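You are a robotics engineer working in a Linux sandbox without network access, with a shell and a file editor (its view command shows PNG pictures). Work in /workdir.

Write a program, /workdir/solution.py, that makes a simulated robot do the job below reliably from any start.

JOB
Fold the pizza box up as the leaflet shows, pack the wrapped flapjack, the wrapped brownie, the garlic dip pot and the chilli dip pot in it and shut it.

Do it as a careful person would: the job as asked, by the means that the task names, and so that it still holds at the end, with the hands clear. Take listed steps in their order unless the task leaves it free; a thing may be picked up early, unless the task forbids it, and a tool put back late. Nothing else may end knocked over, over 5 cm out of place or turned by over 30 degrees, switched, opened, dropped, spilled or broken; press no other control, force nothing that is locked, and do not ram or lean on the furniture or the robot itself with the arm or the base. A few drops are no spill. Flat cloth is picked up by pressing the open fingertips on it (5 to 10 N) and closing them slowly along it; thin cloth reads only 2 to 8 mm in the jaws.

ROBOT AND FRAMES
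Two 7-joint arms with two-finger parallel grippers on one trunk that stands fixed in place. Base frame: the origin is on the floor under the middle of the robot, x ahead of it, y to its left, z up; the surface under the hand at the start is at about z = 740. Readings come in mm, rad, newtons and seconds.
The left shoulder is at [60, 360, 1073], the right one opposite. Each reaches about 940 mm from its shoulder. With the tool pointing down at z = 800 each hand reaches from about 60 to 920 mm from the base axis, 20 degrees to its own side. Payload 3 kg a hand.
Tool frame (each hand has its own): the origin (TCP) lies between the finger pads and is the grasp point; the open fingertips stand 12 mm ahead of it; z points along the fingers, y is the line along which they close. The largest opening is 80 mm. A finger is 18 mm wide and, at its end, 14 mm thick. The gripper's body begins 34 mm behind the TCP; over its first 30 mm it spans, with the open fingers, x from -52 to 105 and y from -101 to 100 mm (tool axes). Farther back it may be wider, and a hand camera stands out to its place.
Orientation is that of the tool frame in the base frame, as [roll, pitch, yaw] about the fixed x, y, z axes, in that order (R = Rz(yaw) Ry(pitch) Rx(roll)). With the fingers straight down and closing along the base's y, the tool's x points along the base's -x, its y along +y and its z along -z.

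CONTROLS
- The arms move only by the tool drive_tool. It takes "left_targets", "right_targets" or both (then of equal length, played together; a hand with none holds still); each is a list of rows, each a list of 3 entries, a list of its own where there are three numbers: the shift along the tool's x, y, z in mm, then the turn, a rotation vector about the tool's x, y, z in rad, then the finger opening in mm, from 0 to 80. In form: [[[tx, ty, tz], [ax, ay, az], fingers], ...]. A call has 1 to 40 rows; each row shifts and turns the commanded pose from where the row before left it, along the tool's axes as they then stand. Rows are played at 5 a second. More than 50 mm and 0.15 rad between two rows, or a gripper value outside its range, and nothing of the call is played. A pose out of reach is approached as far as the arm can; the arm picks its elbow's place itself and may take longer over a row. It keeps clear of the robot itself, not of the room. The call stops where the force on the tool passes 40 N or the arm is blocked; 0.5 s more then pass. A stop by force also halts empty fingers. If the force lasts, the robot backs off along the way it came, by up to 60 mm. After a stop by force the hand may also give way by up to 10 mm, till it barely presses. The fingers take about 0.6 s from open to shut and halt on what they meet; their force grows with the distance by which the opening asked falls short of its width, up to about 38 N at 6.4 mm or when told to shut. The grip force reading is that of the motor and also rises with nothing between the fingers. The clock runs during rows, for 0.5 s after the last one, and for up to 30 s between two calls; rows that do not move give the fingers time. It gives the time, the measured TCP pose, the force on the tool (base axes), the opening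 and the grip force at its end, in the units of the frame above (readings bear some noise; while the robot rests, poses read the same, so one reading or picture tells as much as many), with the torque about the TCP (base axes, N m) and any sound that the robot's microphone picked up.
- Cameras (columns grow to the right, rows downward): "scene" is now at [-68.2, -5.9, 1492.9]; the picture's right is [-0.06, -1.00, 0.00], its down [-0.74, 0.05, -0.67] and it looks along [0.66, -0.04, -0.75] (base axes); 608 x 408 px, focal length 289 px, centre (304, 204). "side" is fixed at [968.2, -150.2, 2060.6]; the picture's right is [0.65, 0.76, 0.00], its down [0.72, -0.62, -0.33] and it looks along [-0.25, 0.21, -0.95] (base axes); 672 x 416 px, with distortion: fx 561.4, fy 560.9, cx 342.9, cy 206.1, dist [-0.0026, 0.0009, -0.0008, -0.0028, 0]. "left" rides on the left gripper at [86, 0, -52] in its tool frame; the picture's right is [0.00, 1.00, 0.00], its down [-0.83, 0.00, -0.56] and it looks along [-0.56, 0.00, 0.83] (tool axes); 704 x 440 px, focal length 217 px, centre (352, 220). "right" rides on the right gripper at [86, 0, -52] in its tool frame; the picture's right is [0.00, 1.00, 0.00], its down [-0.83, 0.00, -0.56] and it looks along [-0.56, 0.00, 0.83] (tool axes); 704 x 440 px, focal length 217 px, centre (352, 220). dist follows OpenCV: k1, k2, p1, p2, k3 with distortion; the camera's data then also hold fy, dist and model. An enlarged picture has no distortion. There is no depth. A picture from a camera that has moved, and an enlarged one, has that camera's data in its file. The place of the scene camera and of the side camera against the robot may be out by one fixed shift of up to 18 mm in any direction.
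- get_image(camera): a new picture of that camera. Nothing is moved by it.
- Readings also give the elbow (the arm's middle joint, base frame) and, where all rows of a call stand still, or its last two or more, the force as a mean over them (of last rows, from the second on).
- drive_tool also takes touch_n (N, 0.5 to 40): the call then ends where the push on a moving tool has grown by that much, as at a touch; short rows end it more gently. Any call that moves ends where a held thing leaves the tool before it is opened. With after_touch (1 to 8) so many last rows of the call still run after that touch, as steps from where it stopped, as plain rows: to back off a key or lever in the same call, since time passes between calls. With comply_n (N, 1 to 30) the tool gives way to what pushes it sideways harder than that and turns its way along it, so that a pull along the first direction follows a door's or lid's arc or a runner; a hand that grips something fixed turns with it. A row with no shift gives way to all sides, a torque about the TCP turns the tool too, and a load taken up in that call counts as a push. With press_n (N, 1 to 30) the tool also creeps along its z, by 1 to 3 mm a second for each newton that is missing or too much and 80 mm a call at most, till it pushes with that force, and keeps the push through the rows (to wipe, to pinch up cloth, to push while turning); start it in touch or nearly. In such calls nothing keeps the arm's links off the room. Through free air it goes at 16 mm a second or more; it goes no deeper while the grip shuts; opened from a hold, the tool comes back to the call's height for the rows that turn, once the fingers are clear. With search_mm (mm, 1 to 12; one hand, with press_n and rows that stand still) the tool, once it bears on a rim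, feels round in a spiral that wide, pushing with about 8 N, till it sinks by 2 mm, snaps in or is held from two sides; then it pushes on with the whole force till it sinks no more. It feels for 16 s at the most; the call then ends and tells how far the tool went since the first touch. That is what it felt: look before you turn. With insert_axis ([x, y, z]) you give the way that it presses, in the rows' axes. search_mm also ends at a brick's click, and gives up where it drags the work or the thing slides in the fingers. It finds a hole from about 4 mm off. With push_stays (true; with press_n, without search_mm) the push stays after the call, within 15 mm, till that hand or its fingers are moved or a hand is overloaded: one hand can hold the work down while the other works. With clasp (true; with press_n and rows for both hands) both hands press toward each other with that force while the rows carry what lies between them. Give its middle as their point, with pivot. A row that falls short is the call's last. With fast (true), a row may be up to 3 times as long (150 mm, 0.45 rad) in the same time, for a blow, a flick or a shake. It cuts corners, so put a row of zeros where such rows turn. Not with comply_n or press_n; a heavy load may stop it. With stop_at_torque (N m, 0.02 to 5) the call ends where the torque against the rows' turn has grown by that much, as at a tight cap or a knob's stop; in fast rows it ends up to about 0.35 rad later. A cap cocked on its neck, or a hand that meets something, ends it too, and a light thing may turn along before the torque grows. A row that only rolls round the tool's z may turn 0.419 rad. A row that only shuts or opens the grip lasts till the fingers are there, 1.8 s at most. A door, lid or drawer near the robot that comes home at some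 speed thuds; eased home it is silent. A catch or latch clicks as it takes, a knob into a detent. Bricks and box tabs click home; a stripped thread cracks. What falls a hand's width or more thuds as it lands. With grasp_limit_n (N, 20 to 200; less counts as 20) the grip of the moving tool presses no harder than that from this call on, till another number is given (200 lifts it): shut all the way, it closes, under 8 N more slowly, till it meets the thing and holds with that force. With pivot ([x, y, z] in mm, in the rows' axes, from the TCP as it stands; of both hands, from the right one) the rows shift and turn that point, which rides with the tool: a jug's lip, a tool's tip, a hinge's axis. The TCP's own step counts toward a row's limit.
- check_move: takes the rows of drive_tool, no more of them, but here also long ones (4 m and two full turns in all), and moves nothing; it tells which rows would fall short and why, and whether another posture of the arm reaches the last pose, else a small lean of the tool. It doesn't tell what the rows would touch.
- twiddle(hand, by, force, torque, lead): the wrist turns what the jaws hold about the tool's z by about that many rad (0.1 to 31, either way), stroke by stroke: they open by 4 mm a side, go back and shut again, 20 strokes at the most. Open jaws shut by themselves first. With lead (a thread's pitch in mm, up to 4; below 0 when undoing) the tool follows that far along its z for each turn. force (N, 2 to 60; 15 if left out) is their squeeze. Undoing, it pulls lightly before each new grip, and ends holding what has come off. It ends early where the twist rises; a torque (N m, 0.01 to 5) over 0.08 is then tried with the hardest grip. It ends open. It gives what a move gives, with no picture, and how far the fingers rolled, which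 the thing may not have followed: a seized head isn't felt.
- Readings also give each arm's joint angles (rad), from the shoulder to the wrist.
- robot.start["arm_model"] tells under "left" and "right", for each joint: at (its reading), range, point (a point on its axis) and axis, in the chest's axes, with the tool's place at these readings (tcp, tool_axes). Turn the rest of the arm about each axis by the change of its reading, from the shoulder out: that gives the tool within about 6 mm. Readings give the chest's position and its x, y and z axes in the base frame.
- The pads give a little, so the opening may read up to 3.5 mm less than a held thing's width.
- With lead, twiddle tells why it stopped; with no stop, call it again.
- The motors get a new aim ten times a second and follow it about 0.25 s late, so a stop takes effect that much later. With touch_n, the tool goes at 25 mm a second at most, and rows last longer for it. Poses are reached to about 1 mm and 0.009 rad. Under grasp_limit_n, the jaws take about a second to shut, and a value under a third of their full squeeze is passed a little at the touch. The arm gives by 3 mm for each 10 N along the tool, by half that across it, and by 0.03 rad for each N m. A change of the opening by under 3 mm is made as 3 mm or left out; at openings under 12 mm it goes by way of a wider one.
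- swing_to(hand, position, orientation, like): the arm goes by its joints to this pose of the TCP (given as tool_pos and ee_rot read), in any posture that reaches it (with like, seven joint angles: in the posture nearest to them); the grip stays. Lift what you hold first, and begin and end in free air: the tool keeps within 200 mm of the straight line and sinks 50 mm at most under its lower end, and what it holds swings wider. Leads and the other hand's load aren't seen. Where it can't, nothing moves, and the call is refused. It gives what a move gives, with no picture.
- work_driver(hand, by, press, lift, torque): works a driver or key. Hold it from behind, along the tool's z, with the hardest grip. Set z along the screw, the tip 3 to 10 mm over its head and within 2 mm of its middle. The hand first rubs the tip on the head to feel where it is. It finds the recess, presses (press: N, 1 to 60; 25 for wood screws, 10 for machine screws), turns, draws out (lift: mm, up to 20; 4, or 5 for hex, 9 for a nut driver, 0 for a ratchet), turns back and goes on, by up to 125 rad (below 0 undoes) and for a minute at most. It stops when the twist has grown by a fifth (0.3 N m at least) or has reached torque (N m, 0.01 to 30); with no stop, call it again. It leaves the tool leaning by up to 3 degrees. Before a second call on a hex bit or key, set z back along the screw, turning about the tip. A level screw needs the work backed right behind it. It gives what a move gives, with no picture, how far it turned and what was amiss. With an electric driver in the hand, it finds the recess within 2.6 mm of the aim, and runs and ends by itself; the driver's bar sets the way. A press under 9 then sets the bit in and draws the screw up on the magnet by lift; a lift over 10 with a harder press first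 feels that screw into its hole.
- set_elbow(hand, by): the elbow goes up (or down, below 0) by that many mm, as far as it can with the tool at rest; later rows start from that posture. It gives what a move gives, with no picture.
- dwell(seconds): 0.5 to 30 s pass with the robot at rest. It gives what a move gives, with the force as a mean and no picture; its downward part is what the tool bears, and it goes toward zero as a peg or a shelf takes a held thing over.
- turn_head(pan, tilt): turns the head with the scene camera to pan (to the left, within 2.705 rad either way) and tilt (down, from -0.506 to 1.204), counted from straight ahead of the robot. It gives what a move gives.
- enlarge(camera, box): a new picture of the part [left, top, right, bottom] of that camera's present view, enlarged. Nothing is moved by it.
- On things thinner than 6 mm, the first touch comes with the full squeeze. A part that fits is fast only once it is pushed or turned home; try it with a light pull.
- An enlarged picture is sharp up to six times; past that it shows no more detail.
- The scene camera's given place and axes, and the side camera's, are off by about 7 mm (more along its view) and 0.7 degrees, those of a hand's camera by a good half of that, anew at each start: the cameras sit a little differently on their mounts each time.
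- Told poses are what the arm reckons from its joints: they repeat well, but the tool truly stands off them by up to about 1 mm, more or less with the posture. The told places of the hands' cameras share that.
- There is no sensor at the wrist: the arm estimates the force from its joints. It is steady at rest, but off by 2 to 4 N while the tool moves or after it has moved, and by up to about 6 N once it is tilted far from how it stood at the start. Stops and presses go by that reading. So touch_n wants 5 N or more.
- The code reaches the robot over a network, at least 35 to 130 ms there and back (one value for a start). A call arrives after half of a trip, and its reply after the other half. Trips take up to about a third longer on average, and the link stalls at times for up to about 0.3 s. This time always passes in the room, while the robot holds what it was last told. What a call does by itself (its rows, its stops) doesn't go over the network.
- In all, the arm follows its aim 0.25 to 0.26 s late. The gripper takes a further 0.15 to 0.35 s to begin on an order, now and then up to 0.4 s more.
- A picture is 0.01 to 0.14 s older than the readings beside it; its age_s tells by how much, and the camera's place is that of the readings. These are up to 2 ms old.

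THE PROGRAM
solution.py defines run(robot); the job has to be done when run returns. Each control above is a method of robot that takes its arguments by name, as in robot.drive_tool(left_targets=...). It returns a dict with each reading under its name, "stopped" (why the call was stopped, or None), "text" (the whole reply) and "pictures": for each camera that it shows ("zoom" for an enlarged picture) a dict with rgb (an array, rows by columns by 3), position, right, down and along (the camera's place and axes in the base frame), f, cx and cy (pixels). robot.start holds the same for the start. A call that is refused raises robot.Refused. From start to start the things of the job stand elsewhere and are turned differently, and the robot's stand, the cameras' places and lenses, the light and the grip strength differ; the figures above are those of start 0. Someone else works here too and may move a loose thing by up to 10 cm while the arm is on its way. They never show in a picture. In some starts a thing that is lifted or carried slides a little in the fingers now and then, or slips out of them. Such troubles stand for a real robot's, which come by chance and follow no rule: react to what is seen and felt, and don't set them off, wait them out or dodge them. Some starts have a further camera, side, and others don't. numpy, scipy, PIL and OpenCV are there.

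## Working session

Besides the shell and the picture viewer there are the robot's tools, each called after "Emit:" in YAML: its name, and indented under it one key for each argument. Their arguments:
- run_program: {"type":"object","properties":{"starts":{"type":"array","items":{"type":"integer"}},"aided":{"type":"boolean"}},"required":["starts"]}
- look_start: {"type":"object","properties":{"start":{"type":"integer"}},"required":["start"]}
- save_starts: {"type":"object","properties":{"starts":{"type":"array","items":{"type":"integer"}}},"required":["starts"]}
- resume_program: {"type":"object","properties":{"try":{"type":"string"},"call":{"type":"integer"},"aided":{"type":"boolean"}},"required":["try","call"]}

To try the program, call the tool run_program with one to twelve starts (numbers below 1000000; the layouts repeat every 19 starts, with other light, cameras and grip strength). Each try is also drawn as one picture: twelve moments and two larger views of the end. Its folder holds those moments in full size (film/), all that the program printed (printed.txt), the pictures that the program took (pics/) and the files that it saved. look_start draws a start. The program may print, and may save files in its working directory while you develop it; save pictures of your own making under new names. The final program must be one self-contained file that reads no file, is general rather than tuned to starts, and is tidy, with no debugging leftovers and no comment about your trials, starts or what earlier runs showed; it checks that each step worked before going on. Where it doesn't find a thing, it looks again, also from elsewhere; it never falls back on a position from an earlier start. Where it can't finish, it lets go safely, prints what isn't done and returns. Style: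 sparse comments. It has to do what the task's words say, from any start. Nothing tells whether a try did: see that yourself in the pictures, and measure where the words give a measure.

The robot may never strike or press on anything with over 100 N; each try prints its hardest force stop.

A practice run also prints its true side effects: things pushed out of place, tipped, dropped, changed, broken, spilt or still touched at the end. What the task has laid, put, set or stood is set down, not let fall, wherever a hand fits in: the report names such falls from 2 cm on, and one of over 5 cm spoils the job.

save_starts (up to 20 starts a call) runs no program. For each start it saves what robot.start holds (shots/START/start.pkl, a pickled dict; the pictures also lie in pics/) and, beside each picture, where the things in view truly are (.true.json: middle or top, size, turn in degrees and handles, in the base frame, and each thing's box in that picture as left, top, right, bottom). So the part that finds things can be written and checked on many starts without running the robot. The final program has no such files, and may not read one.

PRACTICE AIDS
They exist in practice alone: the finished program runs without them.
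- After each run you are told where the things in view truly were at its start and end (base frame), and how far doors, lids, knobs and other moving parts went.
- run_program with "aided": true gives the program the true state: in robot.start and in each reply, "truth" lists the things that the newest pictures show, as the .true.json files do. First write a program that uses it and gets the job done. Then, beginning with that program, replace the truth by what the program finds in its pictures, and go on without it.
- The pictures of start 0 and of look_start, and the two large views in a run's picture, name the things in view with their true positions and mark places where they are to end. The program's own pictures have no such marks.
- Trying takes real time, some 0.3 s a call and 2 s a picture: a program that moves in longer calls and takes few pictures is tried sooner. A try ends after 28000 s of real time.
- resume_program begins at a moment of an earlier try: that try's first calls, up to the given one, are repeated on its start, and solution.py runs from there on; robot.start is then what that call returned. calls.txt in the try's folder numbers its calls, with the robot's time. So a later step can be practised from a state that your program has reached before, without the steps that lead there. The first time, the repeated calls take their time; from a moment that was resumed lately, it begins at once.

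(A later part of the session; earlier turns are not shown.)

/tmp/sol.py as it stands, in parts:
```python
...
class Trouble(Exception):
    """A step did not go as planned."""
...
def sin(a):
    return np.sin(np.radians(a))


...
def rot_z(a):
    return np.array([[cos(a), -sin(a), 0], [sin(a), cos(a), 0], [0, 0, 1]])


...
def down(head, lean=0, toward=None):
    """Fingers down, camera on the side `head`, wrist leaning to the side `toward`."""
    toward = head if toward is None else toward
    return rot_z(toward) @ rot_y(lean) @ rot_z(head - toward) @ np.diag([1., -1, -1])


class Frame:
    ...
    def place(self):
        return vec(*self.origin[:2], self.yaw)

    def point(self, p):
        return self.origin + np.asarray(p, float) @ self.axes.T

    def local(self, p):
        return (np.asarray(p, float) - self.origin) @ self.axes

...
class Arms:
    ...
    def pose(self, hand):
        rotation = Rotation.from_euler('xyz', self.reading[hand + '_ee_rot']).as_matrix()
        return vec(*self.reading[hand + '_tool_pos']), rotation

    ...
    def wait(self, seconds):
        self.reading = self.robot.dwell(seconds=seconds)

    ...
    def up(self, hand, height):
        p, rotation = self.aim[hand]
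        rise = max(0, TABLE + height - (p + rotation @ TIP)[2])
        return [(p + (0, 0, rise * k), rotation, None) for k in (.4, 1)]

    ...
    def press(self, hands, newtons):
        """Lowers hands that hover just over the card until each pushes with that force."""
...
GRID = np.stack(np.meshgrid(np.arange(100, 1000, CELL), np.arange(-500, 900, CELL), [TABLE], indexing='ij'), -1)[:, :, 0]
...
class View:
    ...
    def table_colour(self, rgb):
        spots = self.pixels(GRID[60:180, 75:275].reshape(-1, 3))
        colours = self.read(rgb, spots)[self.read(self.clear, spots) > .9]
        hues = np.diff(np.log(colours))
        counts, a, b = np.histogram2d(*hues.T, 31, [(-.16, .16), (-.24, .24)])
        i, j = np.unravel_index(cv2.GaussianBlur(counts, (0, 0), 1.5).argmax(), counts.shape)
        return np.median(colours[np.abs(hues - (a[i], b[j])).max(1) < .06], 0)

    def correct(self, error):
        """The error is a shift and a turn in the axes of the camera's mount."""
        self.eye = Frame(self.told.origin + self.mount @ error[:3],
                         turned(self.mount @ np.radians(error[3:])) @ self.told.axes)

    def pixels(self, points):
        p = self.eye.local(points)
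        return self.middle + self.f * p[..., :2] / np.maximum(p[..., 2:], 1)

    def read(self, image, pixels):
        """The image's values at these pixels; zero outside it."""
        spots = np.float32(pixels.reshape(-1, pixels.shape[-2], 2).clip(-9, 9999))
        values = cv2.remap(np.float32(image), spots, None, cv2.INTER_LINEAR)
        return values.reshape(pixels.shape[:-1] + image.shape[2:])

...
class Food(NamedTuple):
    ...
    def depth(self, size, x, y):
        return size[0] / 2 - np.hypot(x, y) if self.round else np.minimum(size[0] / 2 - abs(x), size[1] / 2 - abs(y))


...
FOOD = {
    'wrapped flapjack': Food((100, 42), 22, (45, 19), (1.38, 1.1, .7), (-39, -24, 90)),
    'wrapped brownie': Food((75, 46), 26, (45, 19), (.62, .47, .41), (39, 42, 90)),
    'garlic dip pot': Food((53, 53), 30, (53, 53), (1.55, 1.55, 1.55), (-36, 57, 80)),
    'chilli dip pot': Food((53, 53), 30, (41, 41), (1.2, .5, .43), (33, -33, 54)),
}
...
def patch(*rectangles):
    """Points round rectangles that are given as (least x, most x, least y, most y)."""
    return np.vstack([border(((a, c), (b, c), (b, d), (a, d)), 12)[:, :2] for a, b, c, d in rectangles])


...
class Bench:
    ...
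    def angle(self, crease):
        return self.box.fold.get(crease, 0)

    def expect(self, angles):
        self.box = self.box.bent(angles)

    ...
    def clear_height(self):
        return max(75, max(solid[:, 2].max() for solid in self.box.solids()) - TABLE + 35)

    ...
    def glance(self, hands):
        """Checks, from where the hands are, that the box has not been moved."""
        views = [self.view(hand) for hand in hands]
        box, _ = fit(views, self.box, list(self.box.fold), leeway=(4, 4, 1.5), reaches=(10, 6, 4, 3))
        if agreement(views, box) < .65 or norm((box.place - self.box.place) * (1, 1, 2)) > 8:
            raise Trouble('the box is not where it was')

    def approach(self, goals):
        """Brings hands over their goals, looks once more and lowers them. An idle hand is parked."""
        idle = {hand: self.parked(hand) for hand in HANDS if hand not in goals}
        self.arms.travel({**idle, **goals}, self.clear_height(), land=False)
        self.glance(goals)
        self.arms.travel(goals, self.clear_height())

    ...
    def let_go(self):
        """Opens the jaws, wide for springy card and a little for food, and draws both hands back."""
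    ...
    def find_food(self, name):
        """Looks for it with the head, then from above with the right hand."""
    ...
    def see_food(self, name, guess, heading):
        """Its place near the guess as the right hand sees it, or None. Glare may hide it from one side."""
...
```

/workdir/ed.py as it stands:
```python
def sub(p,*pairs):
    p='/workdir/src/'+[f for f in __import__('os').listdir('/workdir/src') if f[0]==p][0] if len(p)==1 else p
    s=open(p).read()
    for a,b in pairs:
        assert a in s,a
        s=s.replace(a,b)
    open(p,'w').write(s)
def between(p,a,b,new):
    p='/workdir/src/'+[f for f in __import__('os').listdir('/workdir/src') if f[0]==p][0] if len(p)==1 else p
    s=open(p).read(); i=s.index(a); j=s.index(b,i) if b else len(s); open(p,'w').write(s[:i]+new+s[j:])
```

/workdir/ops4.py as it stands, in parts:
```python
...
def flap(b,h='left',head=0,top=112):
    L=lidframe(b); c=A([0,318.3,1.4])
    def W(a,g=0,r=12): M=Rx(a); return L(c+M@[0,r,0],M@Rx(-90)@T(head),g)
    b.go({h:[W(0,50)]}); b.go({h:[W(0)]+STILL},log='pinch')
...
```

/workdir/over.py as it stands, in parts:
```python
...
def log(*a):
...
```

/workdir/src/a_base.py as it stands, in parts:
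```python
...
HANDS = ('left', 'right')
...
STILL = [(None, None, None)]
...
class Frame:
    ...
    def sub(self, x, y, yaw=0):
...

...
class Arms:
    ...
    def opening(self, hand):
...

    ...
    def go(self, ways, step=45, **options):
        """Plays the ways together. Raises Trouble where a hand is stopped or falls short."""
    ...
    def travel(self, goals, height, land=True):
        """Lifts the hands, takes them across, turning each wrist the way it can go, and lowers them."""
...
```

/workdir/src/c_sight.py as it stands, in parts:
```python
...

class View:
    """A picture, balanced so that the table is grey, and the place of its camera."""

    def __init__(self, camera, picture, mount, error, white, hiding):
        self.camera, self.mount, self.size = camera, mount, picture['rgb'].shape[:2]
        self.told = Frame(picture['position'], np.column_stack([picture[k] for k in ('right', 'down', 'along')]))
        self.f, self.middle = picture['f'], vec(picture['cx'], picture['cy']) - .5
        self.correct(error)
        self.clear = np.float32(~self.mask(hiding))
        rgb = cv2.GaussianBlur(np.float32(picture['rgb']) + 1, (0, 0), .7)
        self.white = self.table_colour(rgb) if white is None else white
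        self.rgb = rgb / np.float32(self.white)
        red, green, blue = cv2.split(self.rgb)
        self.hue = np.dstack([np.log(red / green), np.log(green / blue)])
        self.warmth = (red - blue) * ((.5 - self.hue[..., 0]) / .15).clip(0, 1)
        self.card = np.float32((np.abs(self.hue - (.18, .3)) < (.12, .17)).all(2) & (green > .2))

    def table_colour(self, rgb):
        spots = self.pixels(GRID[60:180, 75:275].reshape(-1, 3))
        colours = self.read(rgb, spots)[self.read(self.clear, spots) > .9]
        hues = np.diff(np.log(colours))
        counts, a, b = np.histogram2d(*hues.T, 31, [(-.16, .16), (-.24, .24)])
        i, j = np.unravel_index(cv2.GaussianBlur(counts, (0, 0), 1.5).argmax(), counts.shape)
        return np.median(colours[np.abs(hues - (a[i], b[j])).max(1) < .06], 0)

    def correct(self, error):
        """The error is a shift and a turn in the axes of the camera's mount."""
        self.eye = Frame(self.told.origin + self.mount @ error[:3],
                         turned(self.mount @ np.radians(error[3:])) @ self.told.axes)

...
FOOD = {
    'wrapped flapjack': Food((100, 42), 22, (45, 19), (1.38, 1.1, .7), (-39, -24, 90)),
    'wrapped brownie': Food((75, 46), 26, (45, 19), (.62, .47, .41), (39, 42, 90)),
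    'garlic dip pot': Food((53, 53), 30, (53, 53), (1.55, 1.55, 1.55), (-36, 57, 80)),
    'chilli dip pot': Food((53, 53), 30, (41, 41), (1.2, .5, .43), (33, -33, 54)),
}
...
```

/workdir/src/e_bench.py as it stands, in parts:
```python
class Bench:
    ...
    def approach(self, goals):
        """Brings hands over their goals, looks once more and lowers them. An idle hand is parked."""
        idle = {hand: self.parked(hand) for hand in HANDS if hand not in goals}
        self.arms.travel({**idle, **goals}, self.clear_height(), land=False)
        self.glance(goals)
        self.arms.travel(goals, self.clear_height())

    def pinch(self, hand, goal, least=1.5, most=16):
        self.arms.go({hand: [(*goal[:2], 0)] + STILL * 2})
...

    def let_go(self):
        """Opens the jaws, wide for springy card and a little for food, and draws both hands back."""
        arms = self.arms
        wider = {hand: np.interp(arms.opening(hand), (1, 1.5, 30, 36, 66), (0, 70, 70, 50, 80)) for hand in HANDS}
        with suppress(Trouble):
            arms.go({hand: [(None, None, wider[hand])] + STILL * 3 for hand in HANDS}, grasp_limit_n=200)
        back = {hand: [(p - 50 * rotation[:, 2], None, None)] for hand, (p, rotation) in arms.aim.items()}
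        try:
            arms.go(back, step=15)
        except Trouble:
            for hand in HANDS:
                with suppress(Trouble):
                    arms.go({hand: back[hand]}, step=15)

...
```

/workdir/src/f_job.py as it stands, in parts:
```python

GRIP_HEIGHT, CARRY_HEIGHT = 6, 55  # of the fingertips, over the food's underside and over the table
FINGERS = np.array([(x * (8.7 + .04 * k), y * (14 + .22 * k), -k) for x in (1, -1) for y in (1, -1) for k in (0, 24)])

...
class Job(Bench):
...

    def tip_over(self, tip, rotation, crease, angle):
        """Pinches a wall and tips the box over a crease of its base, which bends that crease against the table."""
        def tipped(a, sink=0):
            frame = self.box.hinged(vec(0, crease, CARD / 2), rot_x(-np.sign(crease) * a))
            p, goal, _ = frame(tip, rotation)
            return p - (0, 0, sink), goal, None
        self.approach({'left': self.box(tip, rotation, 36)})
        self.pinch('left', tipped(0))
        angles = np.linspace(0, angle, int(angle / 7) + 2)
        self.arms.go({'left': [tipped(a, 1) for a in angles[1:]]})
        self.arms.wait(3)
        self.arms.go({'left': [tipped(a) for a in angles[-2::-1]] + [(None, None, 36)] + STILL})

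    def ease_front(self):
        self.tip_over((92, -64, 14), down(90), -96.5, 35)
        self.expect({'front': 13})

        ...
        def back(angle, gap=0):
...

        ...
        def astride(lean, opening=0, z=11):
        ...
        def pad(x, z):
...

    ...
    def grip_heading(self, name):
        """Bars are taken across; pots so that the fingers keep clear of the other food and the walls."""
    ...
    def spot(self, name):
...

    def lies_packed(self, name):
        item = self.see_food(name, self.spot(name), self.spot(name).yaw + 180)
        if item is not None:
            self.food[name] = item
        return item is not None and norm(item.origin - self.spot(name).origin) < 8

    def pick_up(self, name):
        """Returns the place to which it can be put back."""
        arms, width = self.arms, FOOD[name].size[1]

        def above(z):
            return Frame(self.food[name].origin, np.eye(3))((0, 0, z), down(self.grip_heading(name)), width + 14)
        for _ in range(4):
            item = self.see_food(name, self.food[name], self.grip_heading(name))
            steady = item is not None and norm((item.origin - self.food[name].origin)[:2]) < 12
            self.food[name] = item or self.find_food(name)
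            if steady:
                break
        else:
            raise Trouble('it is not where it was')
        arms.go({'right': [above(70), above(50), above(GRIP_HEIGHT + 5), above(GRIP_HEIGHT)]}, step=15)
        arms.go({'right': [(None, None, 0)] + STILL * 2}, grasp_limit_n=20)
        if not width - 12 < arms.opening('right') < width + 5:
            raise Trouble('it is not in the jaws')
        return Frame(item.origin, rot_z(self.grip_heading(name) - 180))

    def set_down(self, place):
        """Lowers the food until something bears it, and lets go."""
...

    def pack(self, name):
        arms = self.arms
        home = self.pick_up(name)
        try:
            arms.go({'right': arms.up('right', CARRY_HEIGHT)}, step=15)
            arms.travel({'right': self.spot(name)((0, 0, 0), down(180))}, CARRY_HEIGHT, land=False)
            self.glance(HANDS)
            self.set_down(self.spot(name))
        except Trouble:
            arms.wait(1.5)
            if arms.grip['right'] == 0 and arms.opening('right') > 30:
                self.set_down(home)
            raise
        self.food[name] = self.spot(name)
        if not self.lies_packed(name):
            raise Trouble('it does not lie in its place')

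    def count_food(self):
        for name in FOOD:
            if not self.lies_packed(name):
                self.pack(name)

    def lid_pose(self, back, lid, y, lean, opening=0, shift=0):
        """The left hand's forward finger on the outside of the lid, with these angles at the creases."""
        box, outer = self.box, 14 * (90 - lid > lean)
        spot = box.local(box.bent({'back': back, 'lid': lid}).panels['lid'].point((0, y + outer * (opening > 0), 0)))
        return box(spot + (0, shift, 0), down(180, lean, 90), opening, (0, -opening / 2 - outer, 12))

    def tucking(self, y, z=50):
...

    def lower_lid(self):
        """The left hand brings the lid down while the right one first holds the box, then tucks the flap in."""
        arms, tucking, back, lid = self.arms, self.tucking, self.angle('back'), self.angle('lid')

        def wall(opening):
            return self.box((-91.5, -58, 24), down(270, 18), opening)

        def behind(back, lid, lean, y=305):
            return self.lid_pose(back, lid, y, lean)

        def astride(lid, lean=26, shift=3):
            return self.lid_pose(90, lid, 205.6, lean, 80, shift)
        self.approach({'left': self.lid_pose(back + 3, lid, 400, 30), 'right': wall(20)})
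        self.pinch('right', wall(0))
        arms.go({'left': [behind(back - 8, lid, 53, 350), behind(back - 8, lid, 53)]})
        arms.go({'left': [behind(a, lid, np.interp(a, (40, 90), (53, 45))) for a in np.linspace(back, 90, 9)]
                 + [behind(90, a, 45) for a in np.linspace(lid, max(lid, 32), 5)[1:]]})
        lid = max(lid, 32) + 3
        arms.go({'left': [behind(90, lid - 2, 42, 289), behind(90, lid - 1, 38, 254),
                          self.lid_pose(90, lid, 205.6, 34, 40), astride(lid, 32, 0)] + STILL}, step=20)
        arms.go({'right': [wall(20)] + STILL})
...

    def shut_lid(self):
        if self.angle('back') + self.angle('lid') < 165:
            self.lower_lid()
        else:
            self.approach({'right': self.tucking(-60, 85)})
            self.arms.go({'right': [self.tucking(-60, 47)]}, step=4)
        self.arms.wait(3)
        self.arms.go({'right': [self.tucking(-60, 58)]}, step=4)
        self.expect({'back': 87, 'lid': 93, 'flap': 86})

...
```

```bash
cd /workdir; python3 - <<'E'
from ed import *
between('c',"        self.white = self.table_colour(rgb) if white","        red, green, blue =","""        spots = self.pixels(GRID[60:180, 75:275].reshape(-1, 3))
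        table = self.read(rgb, spots)[self.read(self.clear, spots) > .9]
        self.white = commonest_grey(table) if white is None else white
        grey = (table / self.white)[np.abs(np.diff(np.log(table / self.white))).max(1) < .06]
        self.rgb = rgb / np.float32(self.white * (np.median(grey) if len(grey) > 300 else 1))
""")
between('c',"    def table_colour(self, rgb):","    def correct(self","")
sub('c',("class View:",'''def commonest_grey(colours):
    hues = np.diff(np.log(colours))
    counts, a, b = np.histogram2d(*hues.T, 31, [(-.16, .16), (-.24, .24)])
    i, j = np.unravel_index(cv2.GaussianBlur(counts, (0, 0), 1.5).argmax(), counts.shape)
    return np.median(colours[np.abs(hues - (a[i], b[j])).max(1) < .06], 0)


class View:'''),
("(1.38, 1.1, .7)","(1.26, 1.01, .66)"),("(.62, .47, .41)","(.64, .51, .44)"),("(1.55, 1.55, 1.55)","(1.53, 1.5, 1.46)"),("(1.2, .5, .43)","(1.2, .49, .42)"))
sub('e',("""        self.arms.travel(goals, self.clear_height())

    def pinch""","""        self.arms.go({hand: [goal] + STILL for hand, goal in goals.items()}, step=20, touch_n=15)

    def pinch"""))
between('e',"    def let_go(self):","        back = {hand","""    def let_go(self):
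        \"\"\"Opens jaws that hold something, wide for springy card and a little for food, and draws both hands back.\"\"\"
        arms, wider = self.arms, {}
        for hand in HANDS:
            held = arms.opening(hand) if arms.grip[hand] == 0 else 0
            wider[hand] = [(None, None, held + 9 if held > 30 else 70 if held > 1.5 else None)] + STILL * 3
        with suppress(Trouble):
            arms.go(wider, grasp_limit_n=200)
""")
E
grep -n "stopped" src/a_base.py; grep -n "touch" runs/04*/printed.txt 2>/dev/null | head -3; grep -rh "touch" runs/0[0-4]*/log.txt runs/0[0-4]*/printed.txt 2>/dev/null | cut -c1-260 | head -8
```

```text
153:        """Plays the ways together. Raises Trouble where a hand is stopped or falls short."""
160:        text, stopped = self.reading['text'], self.reading['stopped'] or ''
166:        if stopped or short:
168:            self.aim.update({hand: self.pose(hand) for hand in (HANDS if stopped else ways)})
169:            if 'left the tool' in stopped and self.grip['left' if 'left hand' in stopped else 'right']:
170:                played = min(played, int(re.search(r'row (\d+)', stopped)[1])) - 1
172:            elif not stopped and float(short[2]) < 3 and float(short[3]) < .1:
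175:                raise Trouble(stopped or 'a pose is out of reach')
[17 155.0] touch r [ -20.5 -185.3    1.4] e[-0.5 -0.7 -0.1] F[ 1.5 -1.7  0.1] o0 (l F[-2.5 -0.4 18.9])   
[94 170.9] touch r [ -19.7 -186.5    1.5] e[ 0.2 -1.9 -0. ] F[ 0.5 -5.3  5.1] o0 (l F[-6.4 -1.6 20.3])   
[15 251.9] touch r [ 76.5 239.9  98.2] e[ 2.1  0.1 -1. ] F[ 1.8 -0.7  0.9] o80   
[29 271.7] touch r [-75.6 242.6  95. ] e[-1.2  1.3 -2. ] F[-3.4  0.1  1.1] o80   (453.0, 101.0, 742.0, 1.0, 0)
[15 251.9] touch r [ 76.5 239.9  98.2] e[ 2.1  0.1 -1. ] F[ 1.8 -0.7  0.9] o80   
[34 273.5] touch r [-75.2 242.5  94.8] e[-0.8  1.3 -2.2] F[-3.7  0.4  0.9] o80   (453.0, 101.0, 742.0, 0.0, 0)
```

```bash
cd /workdir; grep -n "commonest_grey\|touch_n\|held + 9" src/*; sed -n '/def approach/,/def settle/p' src/e_bench.py; grep -rh -i "touch" runs/0[0-4]*/calls.txt | cut -c1-260 | head -5; grep -rhi "stop.*touch\|touched" runs/0[0-4]*/printed.txt runs/0[0-4]*/log.txt 2>/dev/null | cut -c1-260 | head -5
```

```text
src/c_sight.py:28:def commonest_grey(colours):
src/c_sight.py:47:        self.white = commonest_grey(table) if white is None else white
src/e_bench.py:103:        self.arms.go({hand: [goal] + STILL for hand, goal in goals.items()}, step=20, touch_n=15)
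src/e_bench.py:115:            wider[hand] = [(None, None, held + 9 if held > 30 else 70 if held > 1.5 else None)] + STILL * 3
    def approach(self, goals):
        """Brings hands over their goals, looks once more and lowers them. An idle hand is parked."""
        idle = {hand: self.parked(hand) for hand in HANDS if hand not in goals}
        self.arms.travel({**idle, **goals}, self.clear_height(), land=False)
        self.glance(goals)
        self.arms.go({hand: [goal] + STILL for hand, goal in goals.items()}, step=20, touch_n=15)

    def pinch(self, hand, goal, least=1.5, most=16):
        self.arms.go({hand: [(*goal[:2], 0)] + STILL * 2})
        if not least < self.arms.opening(hand) < most:
            raise Trouble('the card is not in the jaws')

    def let_go(self):
        """Opens jaws that hold something, wide for springy card and a little for food, and draws both hands back."""
        arms, wider = self.arms, {}
        for hand in HANDS:
            held = arms.opening(hand) if arms.grip[hand] == 0 else 0
            wider[hand] = [(None, None, held + 9 if held > 30 else 70 if held > 1.5 else None)] + STILL * 3
        with suppress(Trouble):
            arms.go(wider, grasp_limit_n=200)
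        back = {hand: [(p - 50 * rotation[:, 2], None, None)] for hand, (p, rotation) in arms.aim.items()}
        try:
            arms.go(back, step=15)
        except Trouble:
            for hand in HANDS:
                with suppress(Trouble):
                    arms.go({hand: back[hand]}, step=15)

    def settle(self, needs):
```

```bash
cd /workdir; grep -n "touch" lib0.py dev.py | head; grep -l "touch_n" runs/*/calls.txt | head -3; f=$(grep -l "touch_n" runs/*/calls.txt | head -1); grep touch_n $f | head -2 | cut -c1-300; grep -rhoi "stopped in row[^;]*touch[^;]*" runs/*/printed.txt runs/*/log.txt runs/*/calls.txt 2>/dev/null | head -3; grep -rhi "STOP" runs/0[0-3]*/printed.txt runs/0[0-3]*/log.txt 2>/dev/null | grep -v "passed its limit" | cut -c1-250 | head -8
```

```text
{'stopped': None, 'text': "t: 3.4\nleft_tool_pos: [406.6, 57.6, 1065.6]\nleft_ee_rot: [3.141, 0.0, -3.14]\nleft_ft_force: [-0.1, -0.2, 0.0]\nleft_mean force: [-0.13, -0.21, 0.01]\nleft_ft_torque: [0.02, 0.0, 0.01]\nleft_opening: 0.0\nleft_finger_forc
{'stopped': None, 'text': 'left hand would fall short: row 2 (row 2: the arm is stretched; short by 198.0 mm and 0.0 rad; no clear posture reaches the last pose from here)', 'left hand would fall short': 'row 2 (row 2: the arm is stretched; short by 
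[7.7] table l [-145.    49.9   12.6] err[ 0.  -0.1  5.6] F[-0.3  1.8 -1.7] o0.0 stopped in row 7 (left hand): the force on the tool changed by as much as was asked; the commanded pose now lies on the row's line, as far along as the tool got ["stopped
[11.4] hold r [ 43.2 -57.3  19.5] err[ 0.7  0.5 12.9] F[ 0.1 -0.6  4.8] o0.0 stopped in row 10 (right hand): the force on the tool changed by as much as was asked; the commanded pose now lies on the row's line, as far along as the tool got ["stopped 
[24.9]  l [30.2 20.  19.7] err[ 0.2  0.1 -0.3] F[-0.1 -0.5 -2.2] o79.9  ['stops so far: 1, the hardest at 40 N']
[25.7]  l [-0.4 20.2 19.7] err[-0.4  0.1 -0.3] F[ 0.9 -0.1 -1.3] o79.9  ['stops so far: 1, the hardest at 40 N']
[27.3] press l [ 0.4 19.6 15.3] err[ 0.4 -0.4  7.3] F[-4.8  2.3 15.5] o79.9  ['stops so far: 1, the hardest at 40 N']
[29.2]  l [-29.9  20.2  20.3] err[0.1 0.2 0.3] F[ 0.6 -0.2 -3.1] o79.9  ['stops so far: 2, the hardest at 40 N']
```

```bash
cd /workdir; python3 - <<'E'
from ed import *
between('e',"    def let_go(self):","        back = {hand","""    def let_go(self):
        \"\"\"Opens the jaws, wide for springy card and a little for food, and draws both hands back.\"\"\"
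        arms = self.arms
        wider = {hand: np.interp(arms.opening(hand), (1, 1.5, 30, 36, 48), (0, 70, 70, 50, 57)) for hand in HANDS}
        with suppress(Trouble):
            arms.go({hand: [(None, None, max(wider[hand], arms.grip[hand]))] + STILL * 3 for hand in HANDS},
                    grasp_limit_n=200)
""")
sub('f',("""    def tip_over(self, tip, rotation, crease, angle):""","""    def tip_over(self, tip, rotation, crease, angle, **holder):"""),
("""        self.approach({'left': self.box(tip, rotation, 36)})
        self.pinch('left', tipped(0))
""","""        self.approach({'left': self.box(tip, rotation, 36), **holder})
        self.pinch('left', tipped(0))
        if holder:
            self.arms.press(holder, 12)
"""),
("self.tip_over((92, -64, 14), down(90), -96.5, 35)\n        self.expect({'front': 13})","self.tip_over((92, 55, 14), down(90, 18), -96.5, 38, right=self.box((0, -113, 12), down(270, 20), 0))\n        self.expect({'front': 16})"))
between('f',"    def lies_packed(self, name):","        arms.go({'right': [(None, None, 0)] + STILL * 2}, grasp","""    def in_place(self, name):
        \"\"\"While more is to come it has to keep to its spot; after that, only clear of the wings and the flap.\"\"\"
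        item, food = self.food[name], FOOD[name]
        if not all(map(self.in_box, self.food.values())):
            return norm(item.origin - self.spot(name).origin) < 8
        rim = self.box.point(np.pad(patch((-77, 77, -79, 94)), ((0, 0), (0, 1))))
        return food.depth(food.size, *item.local(rim).T[:2]).max() < 0

    def track(self, name):
        \"\"\"Brings the right hand over it and makes sure of its place.\"\"\"
        for _ in range(4):
            item = self.see_food(name, self.food[name], self.grip_heading(name))
            steady = item is not None and norm((item.origin - self.food[name].origin)[:2]) < 12
            self.food[name] = item or self.find_food(name)
            if steady:
                return
        raise Trouble('it is not where it was')

    def pick_up(self, name):
        \"\"\"Returns the place to which it can be put back.\"\"\"
        arms, width = self.arms, FOOD[name].size[1]
        home = Frame(self.food[name].origin, rot_z(self.grip_heading(name) - 180))

        def above(z):
            return home((0, 0, z), down(180), width + 14)
        arms.go({'right': [above(70), above(50)] + STILL}, step=15)
        arms.go({'right': [above(GRIP_HEIGHT)] + STILL}, step=15, touch_n=10)
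""")
sub('f',("        return Frame(item.origin, rot_z(self.grip_heading(name) - 180))","        return home"))
between('f',"    def pack(self, name):","    def lid_pose","""    def pack(self, name):
        arms = self.arms
        self.track(name)
        if self.in_place(name):
            return
        home = self.pick_up(name)
        try:
            arms.go({'right': arms.up('right', CARRY_HEIGHT)}, step=15)
            arms.travel({'right': self.spot(name)((0, 0, 0), down(180))}, CARRY_HEIGHT, land=False)
            self.glance(HANDS)
            self.set_down(self.spot(name))
        except Trouble:
            arms.wait(1.5)
            if arms.grip['right'] == 0 and arms.opening('right') > 30:
                self.set_down(home)
            raise
        self.food[name] = self.spot(name)
        self.track(name)
        if not self.in_place(name):
            raise Trouble('it does not lie in its place')

    def count_food(self):
        for name in FOOD:
            self.pack(name)

""")
between('f',"        self.approach({'left': self.lid_pose(back + 3","    def shut_lid","""
        def bring(angle, tries):
            \"\"\"The arm gives, so it is aimed further until its reading shows the lid at this angle.\"\"\"
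            aim, finger = angle, (0, -40, 12)
            for _ in range(tries):
                arms.go({'left': [astride(aim)] + STILL * 2}, step=5)
                lag = (Frame(*arms.pose('left')).point(finger) - Frame(*astride(angle)[:2]).point(finger))[2] / 1.2
                if lag < .8:
                    return True
                aim += min(lag, 3)
        self.approach({'left': self.lid_pose(back + 3, lid, 400, 30), 'right': wall(20)})
        self.pinch('right', wall(0))
        arms.go({'left': [behind(back - 8, lid, 53, 350), behind(back - 8, lid, 53)]})
        arms.go({'left': [behind(a, lid, np.interp(a, (40, 90), (53, 45))) for a in np.linspace(back, 90, 9)]
                 + [behind(90, a, 45) for a in np.linspace(lid, max(lid, 32), 5)[1:]]})
        lid = max(lid, 32) + 3
        arms.go({'left': [behind(90, lid - 2, 42, .84 * far + .16 * near), behind(90, lid - 1, 38, (far + near) / 2),
                          self.lid_pose(90, lid, near, 34, 40), astride(lid, 32, 0)] + STILL}, step=20)
        arms.go({'right': [wall(20)] + STILL})
        arms.go({'right': [self.box((-91.5, -72, 70), down(270, 20)), self.box((-60, -190, 80), down(270, 20), 0),
                           tucking(-160, 60)]})
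        arms.go({'left': [astride(a, np.interp(a, (35, 60), (32, 26)), np.interp(a, (35, 70), (0, 3)))
                          for a in np.linspace(lid, 75, 8)[1:]]})
        if not bring(78.5, 3):
            raise Trouble('the lid does not come down')
        arms.go({'right': [tucking(-115)]})
        arms.go({'right': [tucking(-82)]}, step=5)
        if not bring(83, 5):
            arms.go({'left': [astride(65)]}, step=5)
            raise Trouble('the flap does not go in')
        arms.go({'right': [tucking(-100), tucking(-120, 75)]}, step=12)
        arms.go({'right': [tucking(-60, 84), tucking(-60, 66)]})
        arms.go({'right': [tucking(-60, SHUT_HEIGHT)]}, step=4)
        arms.go({'left': [astride(65, shift=12), self.box((0, 120, 130), down(180, 25, 90))]})

""")
sub('f',("""self.angle('back'), self.angle('lid')

        def wall""","""self.angle('back'), self.angle('lid')
        near, far = 205.6, 135.6 + 90 / sin(max(lid, 32))

        def wall"""),("def behind(back, lid, lean, y=305)","def behind(back, lid, lean, y=far)"),
("self.lid_pose(90, lid, 205.6, lean, 80, shift)","self.lid_pose(90, lid, near, lean, 80, shift)"),
("[self.tucking(-60, 47)]","[self.tucking(-60, SHUT_HEIGHT)]"),("[self.tucking(-60, 58)]","[self.tucking(-60, 60)]"),
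("GRIP_HEIGHT, CARRY_HEIGHT = 6, 55  # of the fingertips, over the food's underside and over the table\n","GRIP_HEIGHT = 6  # of the fingertips over the food's underside\nCARRY_HEIGHT, SHUT_HEIGHT = 55, 49  # of the fingertips over the table\n"))
E
sed -n '/def lower_lid/,/def steps/p' src/f_job.py | head -30; time ./F2 2
```

```text
    def lower_lid(self):
        """The left hand brings the lid down while the right one first holds the box, then tucks the flap in."""
        arms, tucking, back, lid = self.arms, self.tucking, self.angle('back'), self.angle('lid')
        near, far = 205.6, 135.6 + 90 / sin(max(lid, 32))

        def wall(opening):
            return self.box((-91.5, -58, 24), down(270, 18), opening)

        def behind(back, lid, lean, y=far):
            return self.lid_pose(back, lid, y, lean)

        def astride(lid, lean=26, shift=3):
            return self.lid_pose(90, lid, near, lean, 80, shift)

        def bring(angle, tries):
            """The arm gives, so it is aimed further until its reading shows the lid at this angle."""
            aim, finger = angle, (0, -40, 12)
            for _ in range(tries):
                arms.go({'left': [astride(aim)] + STILL * 2}, step=5)
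                lag = (Frame(*arms.pose('left')).point(finger) - Frame(*astride(angle)[:2]).point(finger))[2] / 1.2
                if lag < .8:
                    return True
                aim += min(lag, 3)
        self.approach({'left': self.lid_pose(back + 3, lid, 400, 30), 'right': wall(20)})
        self.pinch('right', wall(0))
        arms.go({'left': [behind(back - 8, lid, 53, 350), behind(back - 8, lid, 53)]})
        arms.go({'left': [behind(a, lid, np.interp(a, (40, 90), (53, 45))) for a in np.linspace(back, 90, 9)]
                 + [behind(90, a, 45) for a in np.linspace(lid, max(lid, 32), 5)[1:]]})
        lid = max(lid, 32) + 3
        arms.go({'left': [behind(90, lid - 2, 42, .84 * far + .16 * near), behind(90, lid - 1, 38, (far + near) / 2),
0: [676 190 -6] first side eased [597 190 77] m21 [560 190 -5] m34 [470 90 0] m26 | time 557 calls 261 low [26 24 16 22] issues 0 j6 0.09@62 -0.32@137 swings 5 j5 1.3@254 0.9@249
1: [602 187 29] first side eased [550 250 90] m20 [540 230 -5] m19 [440 110 5] m36 | time 562 calls 263 low [26 22 10 22] issues 0 j6 -0.03@120 -0.34@143 swings 7 j5 1.5@255 1.3@260
2: [675 82 3] first side eased [630 80 85] m36 [640 120 -5] m34 [510 40 5] m36 | time 559 calls 261 low [26 34 20 22] issues 0 j6 0.02@119 -0.47@141 swings 5 j5 1.4@246 1.4@136
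3: [633 116 46] first side eased [570 140 90] m37 [550 120 -10] m36 [490 60 5] m37 | time 561 calls 262 low [26 28 19 22] issues 0 j6 0.01@121 -0.27@143 swings 6 j5 1.5@255 1.1@261
4: [596 150 -9] first side eased [560 250 85] m22 [570 210 0] m32 [440 110 5] m36 | time 568 calls 267 low [26 25 17 22] issues 0 j6 -0.03@126 -0.34@148 swings 6 j5 1.5@260 1.0@266
5: [626 213 34] first side eased [570 220 85] m32 [530 230 -10] m25 [420 150 0] m21 | time 556 calls 261 low [26 23 8 22] issues 0 j6 0.06@120 -0.38@137 swings 5 j5 1.4@254 0.6@27
6: [646 158 83] first side eased [590 190 85] m37 [540 190 -10] m22 [430 120 0] m37 | time 549 calls 259 low [26 22 11 22] issues 0 j6 0.05@117 -0.31@135 swings 3 j5 1.4@252 0.9@247
7: [605 203 90] first side eased [560 210 90] m31 [530 180 -10] m22 [440 110 5] m36 | time 553 calls 260 low [26 22 11 22] issues 0 j6 -0.03@118 -0.34@140 swings 4 j5 1.5@252 1.3@258
8: [590 200 71] first side eased [570 240 75] m21 [540 220 -10] m31 [440 110 5] m36 | time 545 calls 259 low [26 14 10 22] issues 0 j6 -0.03@117 -0.34@140 swings 3 j5 1.5@252 1.2@255
!! call 81 tip_over:1023<ease_front:1028 l: err 0 j4 0.83 [74 58 4 28]
9: [658 279 1] first side eased [560 280 80] m11 [520 320 -10] m30 [400 190 5] m-2 | time 555 calls 261 low [26 26 4 22] issues 1 j6 0.0@118 -0.34@136 swings 5 j5 1.5@254 0.5@27
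10: [668 189 -5] first side eased [587 184 78] m42 [590 170 0] m36 [480 70 5] m37 | time 556 calls 260 low [26 29 19 22] issues 0 j6 -0.0@119 -0.26@141 swings 4 j5 1.4@253 1.1@258
11: [623 152 -11] first side eased [560 160 90] m31 [530 130 -10] m24 [470 80 5] m37 | time 572 calls 267 low [26 24 20 22] issues 0 j6 -0.01@125 -0.25@147 swings 6 j5 1.4@259 1.3@264
12: [573 243 15] first side eased [560 250 85] m20 [570 220 0] m28 [440 110 5] m36 | time 557 calls 262 low [26 25 18 22] issues 0 j6 -0.02@120 -0.34@142 swings 6 j5 1.5@254 1.3@259
13: [570 191 60] first side eased [550 250 90] m20 [540 220 -10] m28 [400 140 0] m40 | time 558 calls 262 low [26 22 9 22] issues 0 j6 0.01@119 -0.18@137 swings 6 j5 1.5@255 0.6@261
14: [621 213 128] first side eased [580 200 85] m39 [580 170 -5] m35 [480 70 5] m37 | time 553 calls 259 low [26 28 21 22] issues 0 j6 0.02@118 -0.26@140 swings 3 j5 1.5@252 0.8@247
15: [622 104 6] first side eased [580 150 95] m36 [580 110 10] m31 [510 40 5] m36 | time 572 calls 268 low [26 32 14 22] issues 0 j6 -0.02@67 -0.47@143 swings 7 j5 1.4@264 1.4@265
16: [574 161 8] first side eased [560 210 90] m31 [550 180 -5] m24 [460 90 5] m37 | time 561 calls 261 low [26 24 16 22] issues 0 j6 -0.01@120 -0.35@137 swings 5 j5 1.4@258 0.9@249
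17: [631 217 125] first side eased [590 200 80] m41 [570 210 -5] m42 [450 100 5] m37 | time 546 calls 258 low [26 24 14 22] issues 0 j6 -0.02@117 -0.34@134 swings 2 j5 1.5@251 1.1@257
18: [593 166 28] first side eased [570 170 100] m21 [540 150 -10] m26 [470 80 5] m37 | time 563 calls 262 low [26 24 10 22] issues 0 j6 -0.01@120 -0.25@142 swings 6 j5 1.4@254 1.3@259
real	1m58.691s
user	3m16.758s
sys	0m15.278s
```

```bash
cd /workdir; python3 - <<'E'
from ed import *
sub('f',("down(90, 18), -96.5, 38, right=self.box((0, -113, 12), down(270, 20), 0))\n        self.expect({'front': 16})","down(90, 20), -96.5, 34, right=self.box((0, -113, 12), down(270, 20), 0))\n        self.expect({'front': 15})"),
("""        item, food = self.food[name], FOOD[name]
        if not all(map(self.in_box, self.food.values())):
            return norm(item.origin - self.spot(name).origin) < 8
""","""        item, food, spot = self.food[name], FOOD[name], self.spot(name)
        if not all(map(self.in_box, self.food.values())):
            return max(norm(item.origin - spot.origin), np.ptp(food.size) * abs(sin(item.yaw - spot.yaw))) < 8
"""))
E
for n in 9 5 13; do python3 fake2.py $n v | awk '{split($0,a,"table "); gsub(/[][]/,"",a[2]); split(a[2],b," "); if (b[3]<16) print}' | cut -c1-160; done; ./build dev
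```

```text
   call 60 fold_ears:1007<carry_out:1341 l: err 0 j4 0.84 hh,ha,aa,table [57. 34. 11. 40.]
   call 73 fold_ears:1007<carry_out:1341 r: err 0 j2 0.77 hh,ha,aa,table [57. 26. 10. 40.]
   call 81 tip_over:1023<ease_front:1028<carry_out:1341 l: err 0 j4 0.83 hh,ha,aa,table [83. 61. 15. 28.]
9: [658. 279.   1.] first side eased [560. 280.  80.] m11 back ears in [520. 320. -10.] m30 back wall up [400. 190.   5.] m-2 | time 555 calls 261 low [26. 26. 
   call 75 fold_ears:1007<carry_out:1341 r: err 0 j6 0.81 hh,ha,aa,table [57. 24.  8. 40.]
5: [626. 213.  34.] first side eased [570. 220.  85.] m32 back ears in [530. 230. -10.] m25 back wall up [420. 150.   0.] m21 | time 556 calls 261 low [26. 23. 
   call 74 fold_ears:1007<carry_out:1341 r: err 0 j6 0.82 hh,ha,aa,table [57. 24.  9. 40.]
13: [570. 191.  60.] first side eased [550. 250.  90.] m20 back ears in [540. 220. -10.] m28 back wall up [400. 140.   0.] m40 | time 558 calls 262 low [26. 22.
```

Emit:
run_program:
  starts: [18,24,28,11,21,22,25,26,27,31,32,33]
  aided: true

```text
start 18: the program ran to its end; ended at 736 s after 483 calls; force stops 0; side effects: none; picture: runs/072_start18/film.png
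truly, at the start (base frame, mm): pizza box middle [593.0, 166.0, 741.0], turned 28.0 degrees; wrapped flapjack middle [594.0, -229.0, 761.0], turned -44.0 degrees; pizza box inside top [592.0, 167.0, 743.0], turned 28.0 degrees; wrapped brownie middle [647.0, -173.0, 763.0], turned -44.0 degrees; garlic dip pot middle [508.0, -259.0, 765.0], turned -44.0 degrees; chilli dip pot middle [569.0, -316.0, 765.0], turned -44.0 degrees; pizza box left side middle [495.0, 113.0, 741.0], turned to 0.0 degrees (shut 90.0, open 0.0); pizza box left back ear middle [441.0, 214.0, 741.0], turned to 0.0 degrees (shut 90.0, open 0.0); pizza box back wall middle [538.0, 268.0, 741.0], turned to 0.0 degrees (shut 90.0, open 0.0); pizza box left front ear middle [551.0, 10.0, 741.0], turned to 0.0 degrees (shut 90.0, open 0.0); small flame crown middle [515.0, -410.0, 757.0], turned -90.0 degrees; pizza box front wall middle [648.0, 63.0, 741.0], turned to -0.0 degrees (shut 90.0, open 0.0); burner cap middle [595.0, -410.0, 748.0], turned -90.0 degrees; green board middle [594.0, -229.0, 745.0], turned -44.0 degrees; pizza box wall top middle [659.0, 43.0, 741.0], turned to 0.0 degrees (shut 90.0, open 0.0); pizza box inner wall middle [670.0, 23.0, 741.0], turned to 0.0 degrees (shut 90.0, open 0.0)
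truly, at the end (base frame, mm): pizza box middle [484.0, 69.0, 741.0], turned 6.0 degrees; wrapped flapjack middle [448.0, 41.0, 754.0], turned -84.0 degrees; pizza box inside top [484.0, 71.0, 743.0], turned 6.0 degrees; wrapped brownie middle [519.0, 114.0, 756.0], turned -84.0 degrees; garlic dip pot middle [442.0, 122.0, 758.0], turned -37.0 degrees; chilli dip pot middle [520.0, 40.0, 758.0], turned -53.0 degrees; pizza box wall top middle [494.0, -24.0, 781.0], turned to 79.5 degrees (shut 90.0, open 0.0); pizza box inner wall middle [493.0, -20.0, 763.0], turned to 99.3 degrees (shut 90.0, open 0.0); pizza box front wall middle [494.0, -27.0, 761.0], turned to 89.3 degrees (shut 90.0, open 0.0); pizza box lid flap middle [493.0, -16.0, 763.0], turned to 85.6 degrees (shut 90.0, open 0.0); pizza box back wall middle [474.0, 166.0, 761.0], turned to 86.8 degrees (shut 90.0, open 0.0); pizza box right back ear middle [543.0, 169.0, 761.0], turned to 89.3 degrees (shut 90.0, open 0.0); pizza box right front ear middle [561.0, -17.0, 761.0], turned to 89.5 degrees (shut 90.0, open 0.0); pizza box left front ear middle [427.0, -31.0, 761.0], turned to 89.5 degrees (shut 90.0, open 0.0); pizza box lid middle [483.0, 76.0, 779.0], turned to 93.7 degrees (shut 90.0, open 0.0); pizza box left back ear middle [405.0, 155.0, 761.0], turned to 89.3 degrees (shut 90.0, open 0.0)
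truly, parts that move: pizza box left side turns from 90 (shut) to 0 (open) degrees: 0 at the start, 0 to 155.5 on the way, 90 at the end; pizza box left back ear turns from 90 (shut) to 0 (open) degrees: 0 at the start, -61.8 to 155.1 on the way, 89.3 at the end; pizza box back wall turns from 90 (shut) to 0 (open) degrees: 0 at the start, -2.3 to 90.7 on the way, 86.8 at the end; pizza box left front ear turns from 90 (shut) to 0 (open) degrees: 0 at the start, -61.8 to 158 on the way, 89.5 at the end; pizza box front wall turns from 90 (shut) to 0 (open) degrees: -0 at the start, -0 to 91.5 on the way, 89.3 at the end; pizza box wall top turns from 90 (shut) to 0 (open) degrees: 0 at the start, 0 to 98.1 on the way, 79.5 at the end; pizza box inner wall turns from 90 (shut) to 0 (open) degrees: 0 at the start, 0 to 108.6 on the way, 99.3 at the end; pizza box lid turns from 90 (shut) to 0 (open) degrees: 0 at the start, -1.5 to 93.7 on the way, 93.7 at the end
The box is folded, packed and shut.

start 24: the program ran to its end; ended at 712 s after 453 calls; force stops 0; side effects: none; picture: runs/072_start24/film.png
truly, at the start (base frame, mm): pizza box middle [626.0, 213.0, 741.0], turned 34.0 degrees; wrapped flapjack middle [630.0, -80.0, 761.0], turned -95.0 degrees; pizza box inside top [625.0, 215.0, 743.0], turned 34.0 degrees; wrapped brownie middle [706.0, -86.0, 763.0], turned -95.0 degrees; garlic dip pot middle [552.0, -31.0, 765.0], turned -95.0 degrees; chilli dip pot middle [546.0, -115.0, 765.0], turned -95.0 degrees; small flame crown middle [565.0, -360.0, 757.0], turned -90.0 degrees; burner cap middle [645.0, -360.0, 748.0], turned -90.0 degrees; pizza box right side middle [718.0, 275.0, 741.0], turned to 0.0 degrees (shut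 90.0, open 0.0); pizza box back wall middle [561.0, 310.0, 741.0], turned to 0.0 degrees (shut 90.0, open 0.0); pizza box right back ear middle [654.0, 371.0, 741.0], turned to 0.0 degrees (shut 90.0, open 0.0); burner head middle [600.0, -470.0, 765.0], turned -90.0 degrees; pizza box left side middle [534.0, 151.0, 741.0], turned to 0.0 degrees (shut 90.0, open 0.0); pizza box front wall middle [691.0, 117.0, 741.0], turned to -0.0 degrees (shut 90.0, open 0.0); pizza box left back ear middle [470.0, 247.0, 741.0], turned to 0.0 degrees (shut 90.0, open 0.0); pizza box right front ear middle [783.0, 177.0, 741.0], turned to 0.0 degrees (shut 90.0, open 0.0)
truly, at the end (base frame, mm): pizza box middle [418.0, 149.0, 741.0], turned 0.0 degrees; wrapped flapjack middle [378.0, 124.0, 754.0], turned -89.0 degrees; pizza box inside top [418.0, 151.0, 743.0], turned 0.0 degrees; wrapped brownie middle [457.0, 189.0, 756.0], turned -90.0 degrees; garlic dip pot middle [381.0, 205.0, 758.0], turned -85.0 degrees; chilli dip pot middle [450.0, 115.0, 758.0], turned -111.0 degrees; pizza box wall top middle [417.0, 55.0, 781.0], turned to 79.6 degrees (shut 90.0, open 0.0); pizza box right front ear middle [485.0, 55.0, 761.0], turned to 89.5 degrees (shut 90.0, open 0.0); pizza box right back ear middle [487.0, 242.0, 761.0], turned to 89.3 degrees (shut 90.0, open 0.0); pizza box lid flap middle [417.0, 64.0, 765.0], turned to 86.0 degrees (shut 90.0, open 0.0); pizza box inner wall middle [417.0, 59.0, 763.0], turned to 99.1 degrees (shut 90.0, open 0.0); pizza box front wall middle [417.0, 52.0, 761.0], turned to 89.3 degrees (shut 90.0, open 0.0); pizza box back wall middle [418.0, 247.0, 761.0], turned to 86.8 degrees (shut 90.0, open 0.0); pizza box lid middle [418.0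, 156.0, 780.0], turned to 93.3 degrees (shut 90.0, open 0.0); pizza box right lid wing middle [503.0, 153.0, 766.0], turned to 97.4 degrees (shut 90.0, open 0.0); pizza box right side middle [509.0, 149.0, 761.0], turned to 89.9 degrees (shut 90.0, open 0.0)
truly, parts that move: pizza box right side turns from 90 (shut) to 0 (open) degrees: 0 at the start, 0 to 158.5 on the way, 89.9 at the end; pizza box back wall turns from 90 (shut) to 0 (open) degrees: 0 at the start, -2.6 to 90.7 on the way, 86.8 at the end; pizza box right back ear turns from 90 (shut) to 0 (open) degrees: 0 at the start, -72.3 to 155.1 on the way, 89.3 at the end; pizza box left side turns from 90 (shut) to 0 (open) degrees: 0 at the start, 0 to 158 on the way, 89.9 at the end; pizza box front wall turns from 90 (shut) to 0 (open) degrees: -0 at the start, -0 to 91.4 on the way, 89.3 at the end; pizza box left back ear turns from 90 (shut) to 0 (open) degrees: 0 at the start, -70.5 to 158.9 on the way, 89.3 at the end; pizza box right front ear turns from 90 (shut) to 0 (open) degrees: 0 at the start, -67.9 to 155.3 on the way, 89.5 at the end; pizza box left lid wing turns from 90 (shut) to 0 (open) degrees: 0 at the start, 0 to 170.8 on the way, 95.5 at the end
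The box is folded, packed and shut.

start 28: the program ran to its end; ended at 769 s after 477 calls; force stops 0; side effects: none; picture: runs/072_start28/film.png
truly, at the start (base frame, mm): pizza box middle [658.0, 279.0, 741.0], turned 1.0 degrees; wrapped flapjack middle [504.0, -4.0, 761.0], turned -86.0 degrees; pizza box inside top [658.0, 281.0, 743.0], turned 1.0 degrees; wrapped brownie middle [581.0, 1.0, 763.0], turned -86.0 degrees; garlic dip pot middle [421.0, 33.0, 765.0], turned -86.0 degrees; chilli dip pot middle [426.0, -51.0, 765.0], turned -86.0 degrees; pizza box left side middle [547.0, 277.0, 741.0], turned to 0.0 degrees (shut 90.0, open 0.0); burner cap middle [595.0, -260.0, 748.0], turned -90.0 degrees; pizza box left back ear middle [545.0, 393.0, 741.0], turned to 0.0 degrees (shut 90.0, open 0.0); small flame crown middle [515.0, -260.0, 757.0], turned -90.0 degrees; pizza box left front ear middle [548.0, 160.0, 741.0], turned to 0.0 degrees (shut 90.0, open 0.0); pizza box back wall middle [656.0, 395.0, 741.0], turned to 0.0 degrees (shut 90.0, open 0.0); burner head middle [550.0, -370.0, 765.0], turned -90.0 degrees; pizza box front wall middle [659.0, 163.0, 741.0], turned to -0.0 degrees (shut 90.0, open 0.0); pizza box wall top middle [660.0, 140.0, 741.0], turned to 0.0 degrees (shut 90.0, open 0.0); pizza box left lid wing middle [553.0, 507.0, 741.0], turned to 0.0 degrees (shut 90.0, open 0.0)
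truly, at the end (base frame, mm): pizza box middle [398.0, 191.0, 741.0], turned 5.0 degrees; wrapped flapjack middle [360.0, 162.0, 754.0], turned -85.0 degrees; pizza box inside top [397.0, 193.0, 743.0], turned 5.0 degrees; wrapped brownie middle [432.0, 236.0, 756.0], turned -85.0 degrees; garlic dip pot middle [355.0, 246.0, 758.0], turned -71.0 degrees; chilli dip pot middle [432.0, 160.0, 758.0], turned -97.0 degrees; pizza box wall top middle [406.0, 98.0, 781.0], turned to 76.6 degrees (shut 90.0, open 0.0); pizza box right front ear middle [473.0, 105.0, 761.0], turned to 89.5 degrees (shut 90.0, open 0.0); pizza box right back ear middle [458.0, 291.0, 761.0], turned to 89.2 degrees (shut 90.0, open 0.0); pizza box inner wall middle [406.0, 102.0, 763.0], turned to 102.1 degrees (shut 90.0, open 0.0); pizza box front wall middle [406.0, 95.0, 761.0], turned to 89.4 degrees (shut 90.0, open 0.0); pizza box lid flap middle [405.0, 106.0, 764.0], turned to 85.7 degrees (shut 90.0, open 0.0); green board middle [503.0, -4.0, 745.0], turned -86.0 degrees; pizza box back wall middle [389.0, 289.0, 761.0], turned to 86.8 degrees (shut 90.0, open 0.0); pizza box right lid wing middle [482.0, 204.0, 765.0], turned to 96.0 degrees (shut 90.0, open 0.0); pizza box right side middle [489.0, 200.0, 761.0], turned to 89.0 degrees (shut 90.0, open 0.0)
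truly, parts that move: pizza box left side turns from 90 (shut) to 0 (open) degrees: 0 at the start, 0 to 146.5 on the way, 90 at the end; pizza box left back ear turns from 90 (shut) to 0 (open) degrees: 0 at the start, -27.9 to 156.1 on the way, 89.3 at the end; pizza box left front ear turns from 90 (shut) to 0 (open) degrees: 0 at the start, -27.9 to 158.3 on the way, 89.5 at the end; pizza box back wall turns from 90 (shut) to 0 (open) degrees: 0 at the start, -2.6 to 90.7 on the way, 86.8 at the end; pizza box front wall turns from 90 (shut) to 0 (open) degrees: -0 at the start, -0 to 91.8 on the way, 89.4 at the end; pizza box wall top turns from 90 (shut) to 0 (open) degrees: 0 at the start, 0 to 88.5 on the way, 76.6 at the end; pizza box left lid wing turns from 90 (shut) to 0 (open) degrees: 0 at the start, 0 to 171.4 on the way, 96.3 at the end; pizza box inner wall turns from 90 (shut) to 0 (open) degrees: 0 at the start, 0 to 110.2 on the way, 102.1 at the end
The box is folded, packed and shut.

start 11: the program ran to its end; ended at 732 s after 459 calls; force stops 1, the hardest at 40 N; side effects: none; picture: runs/072_start11/film.png
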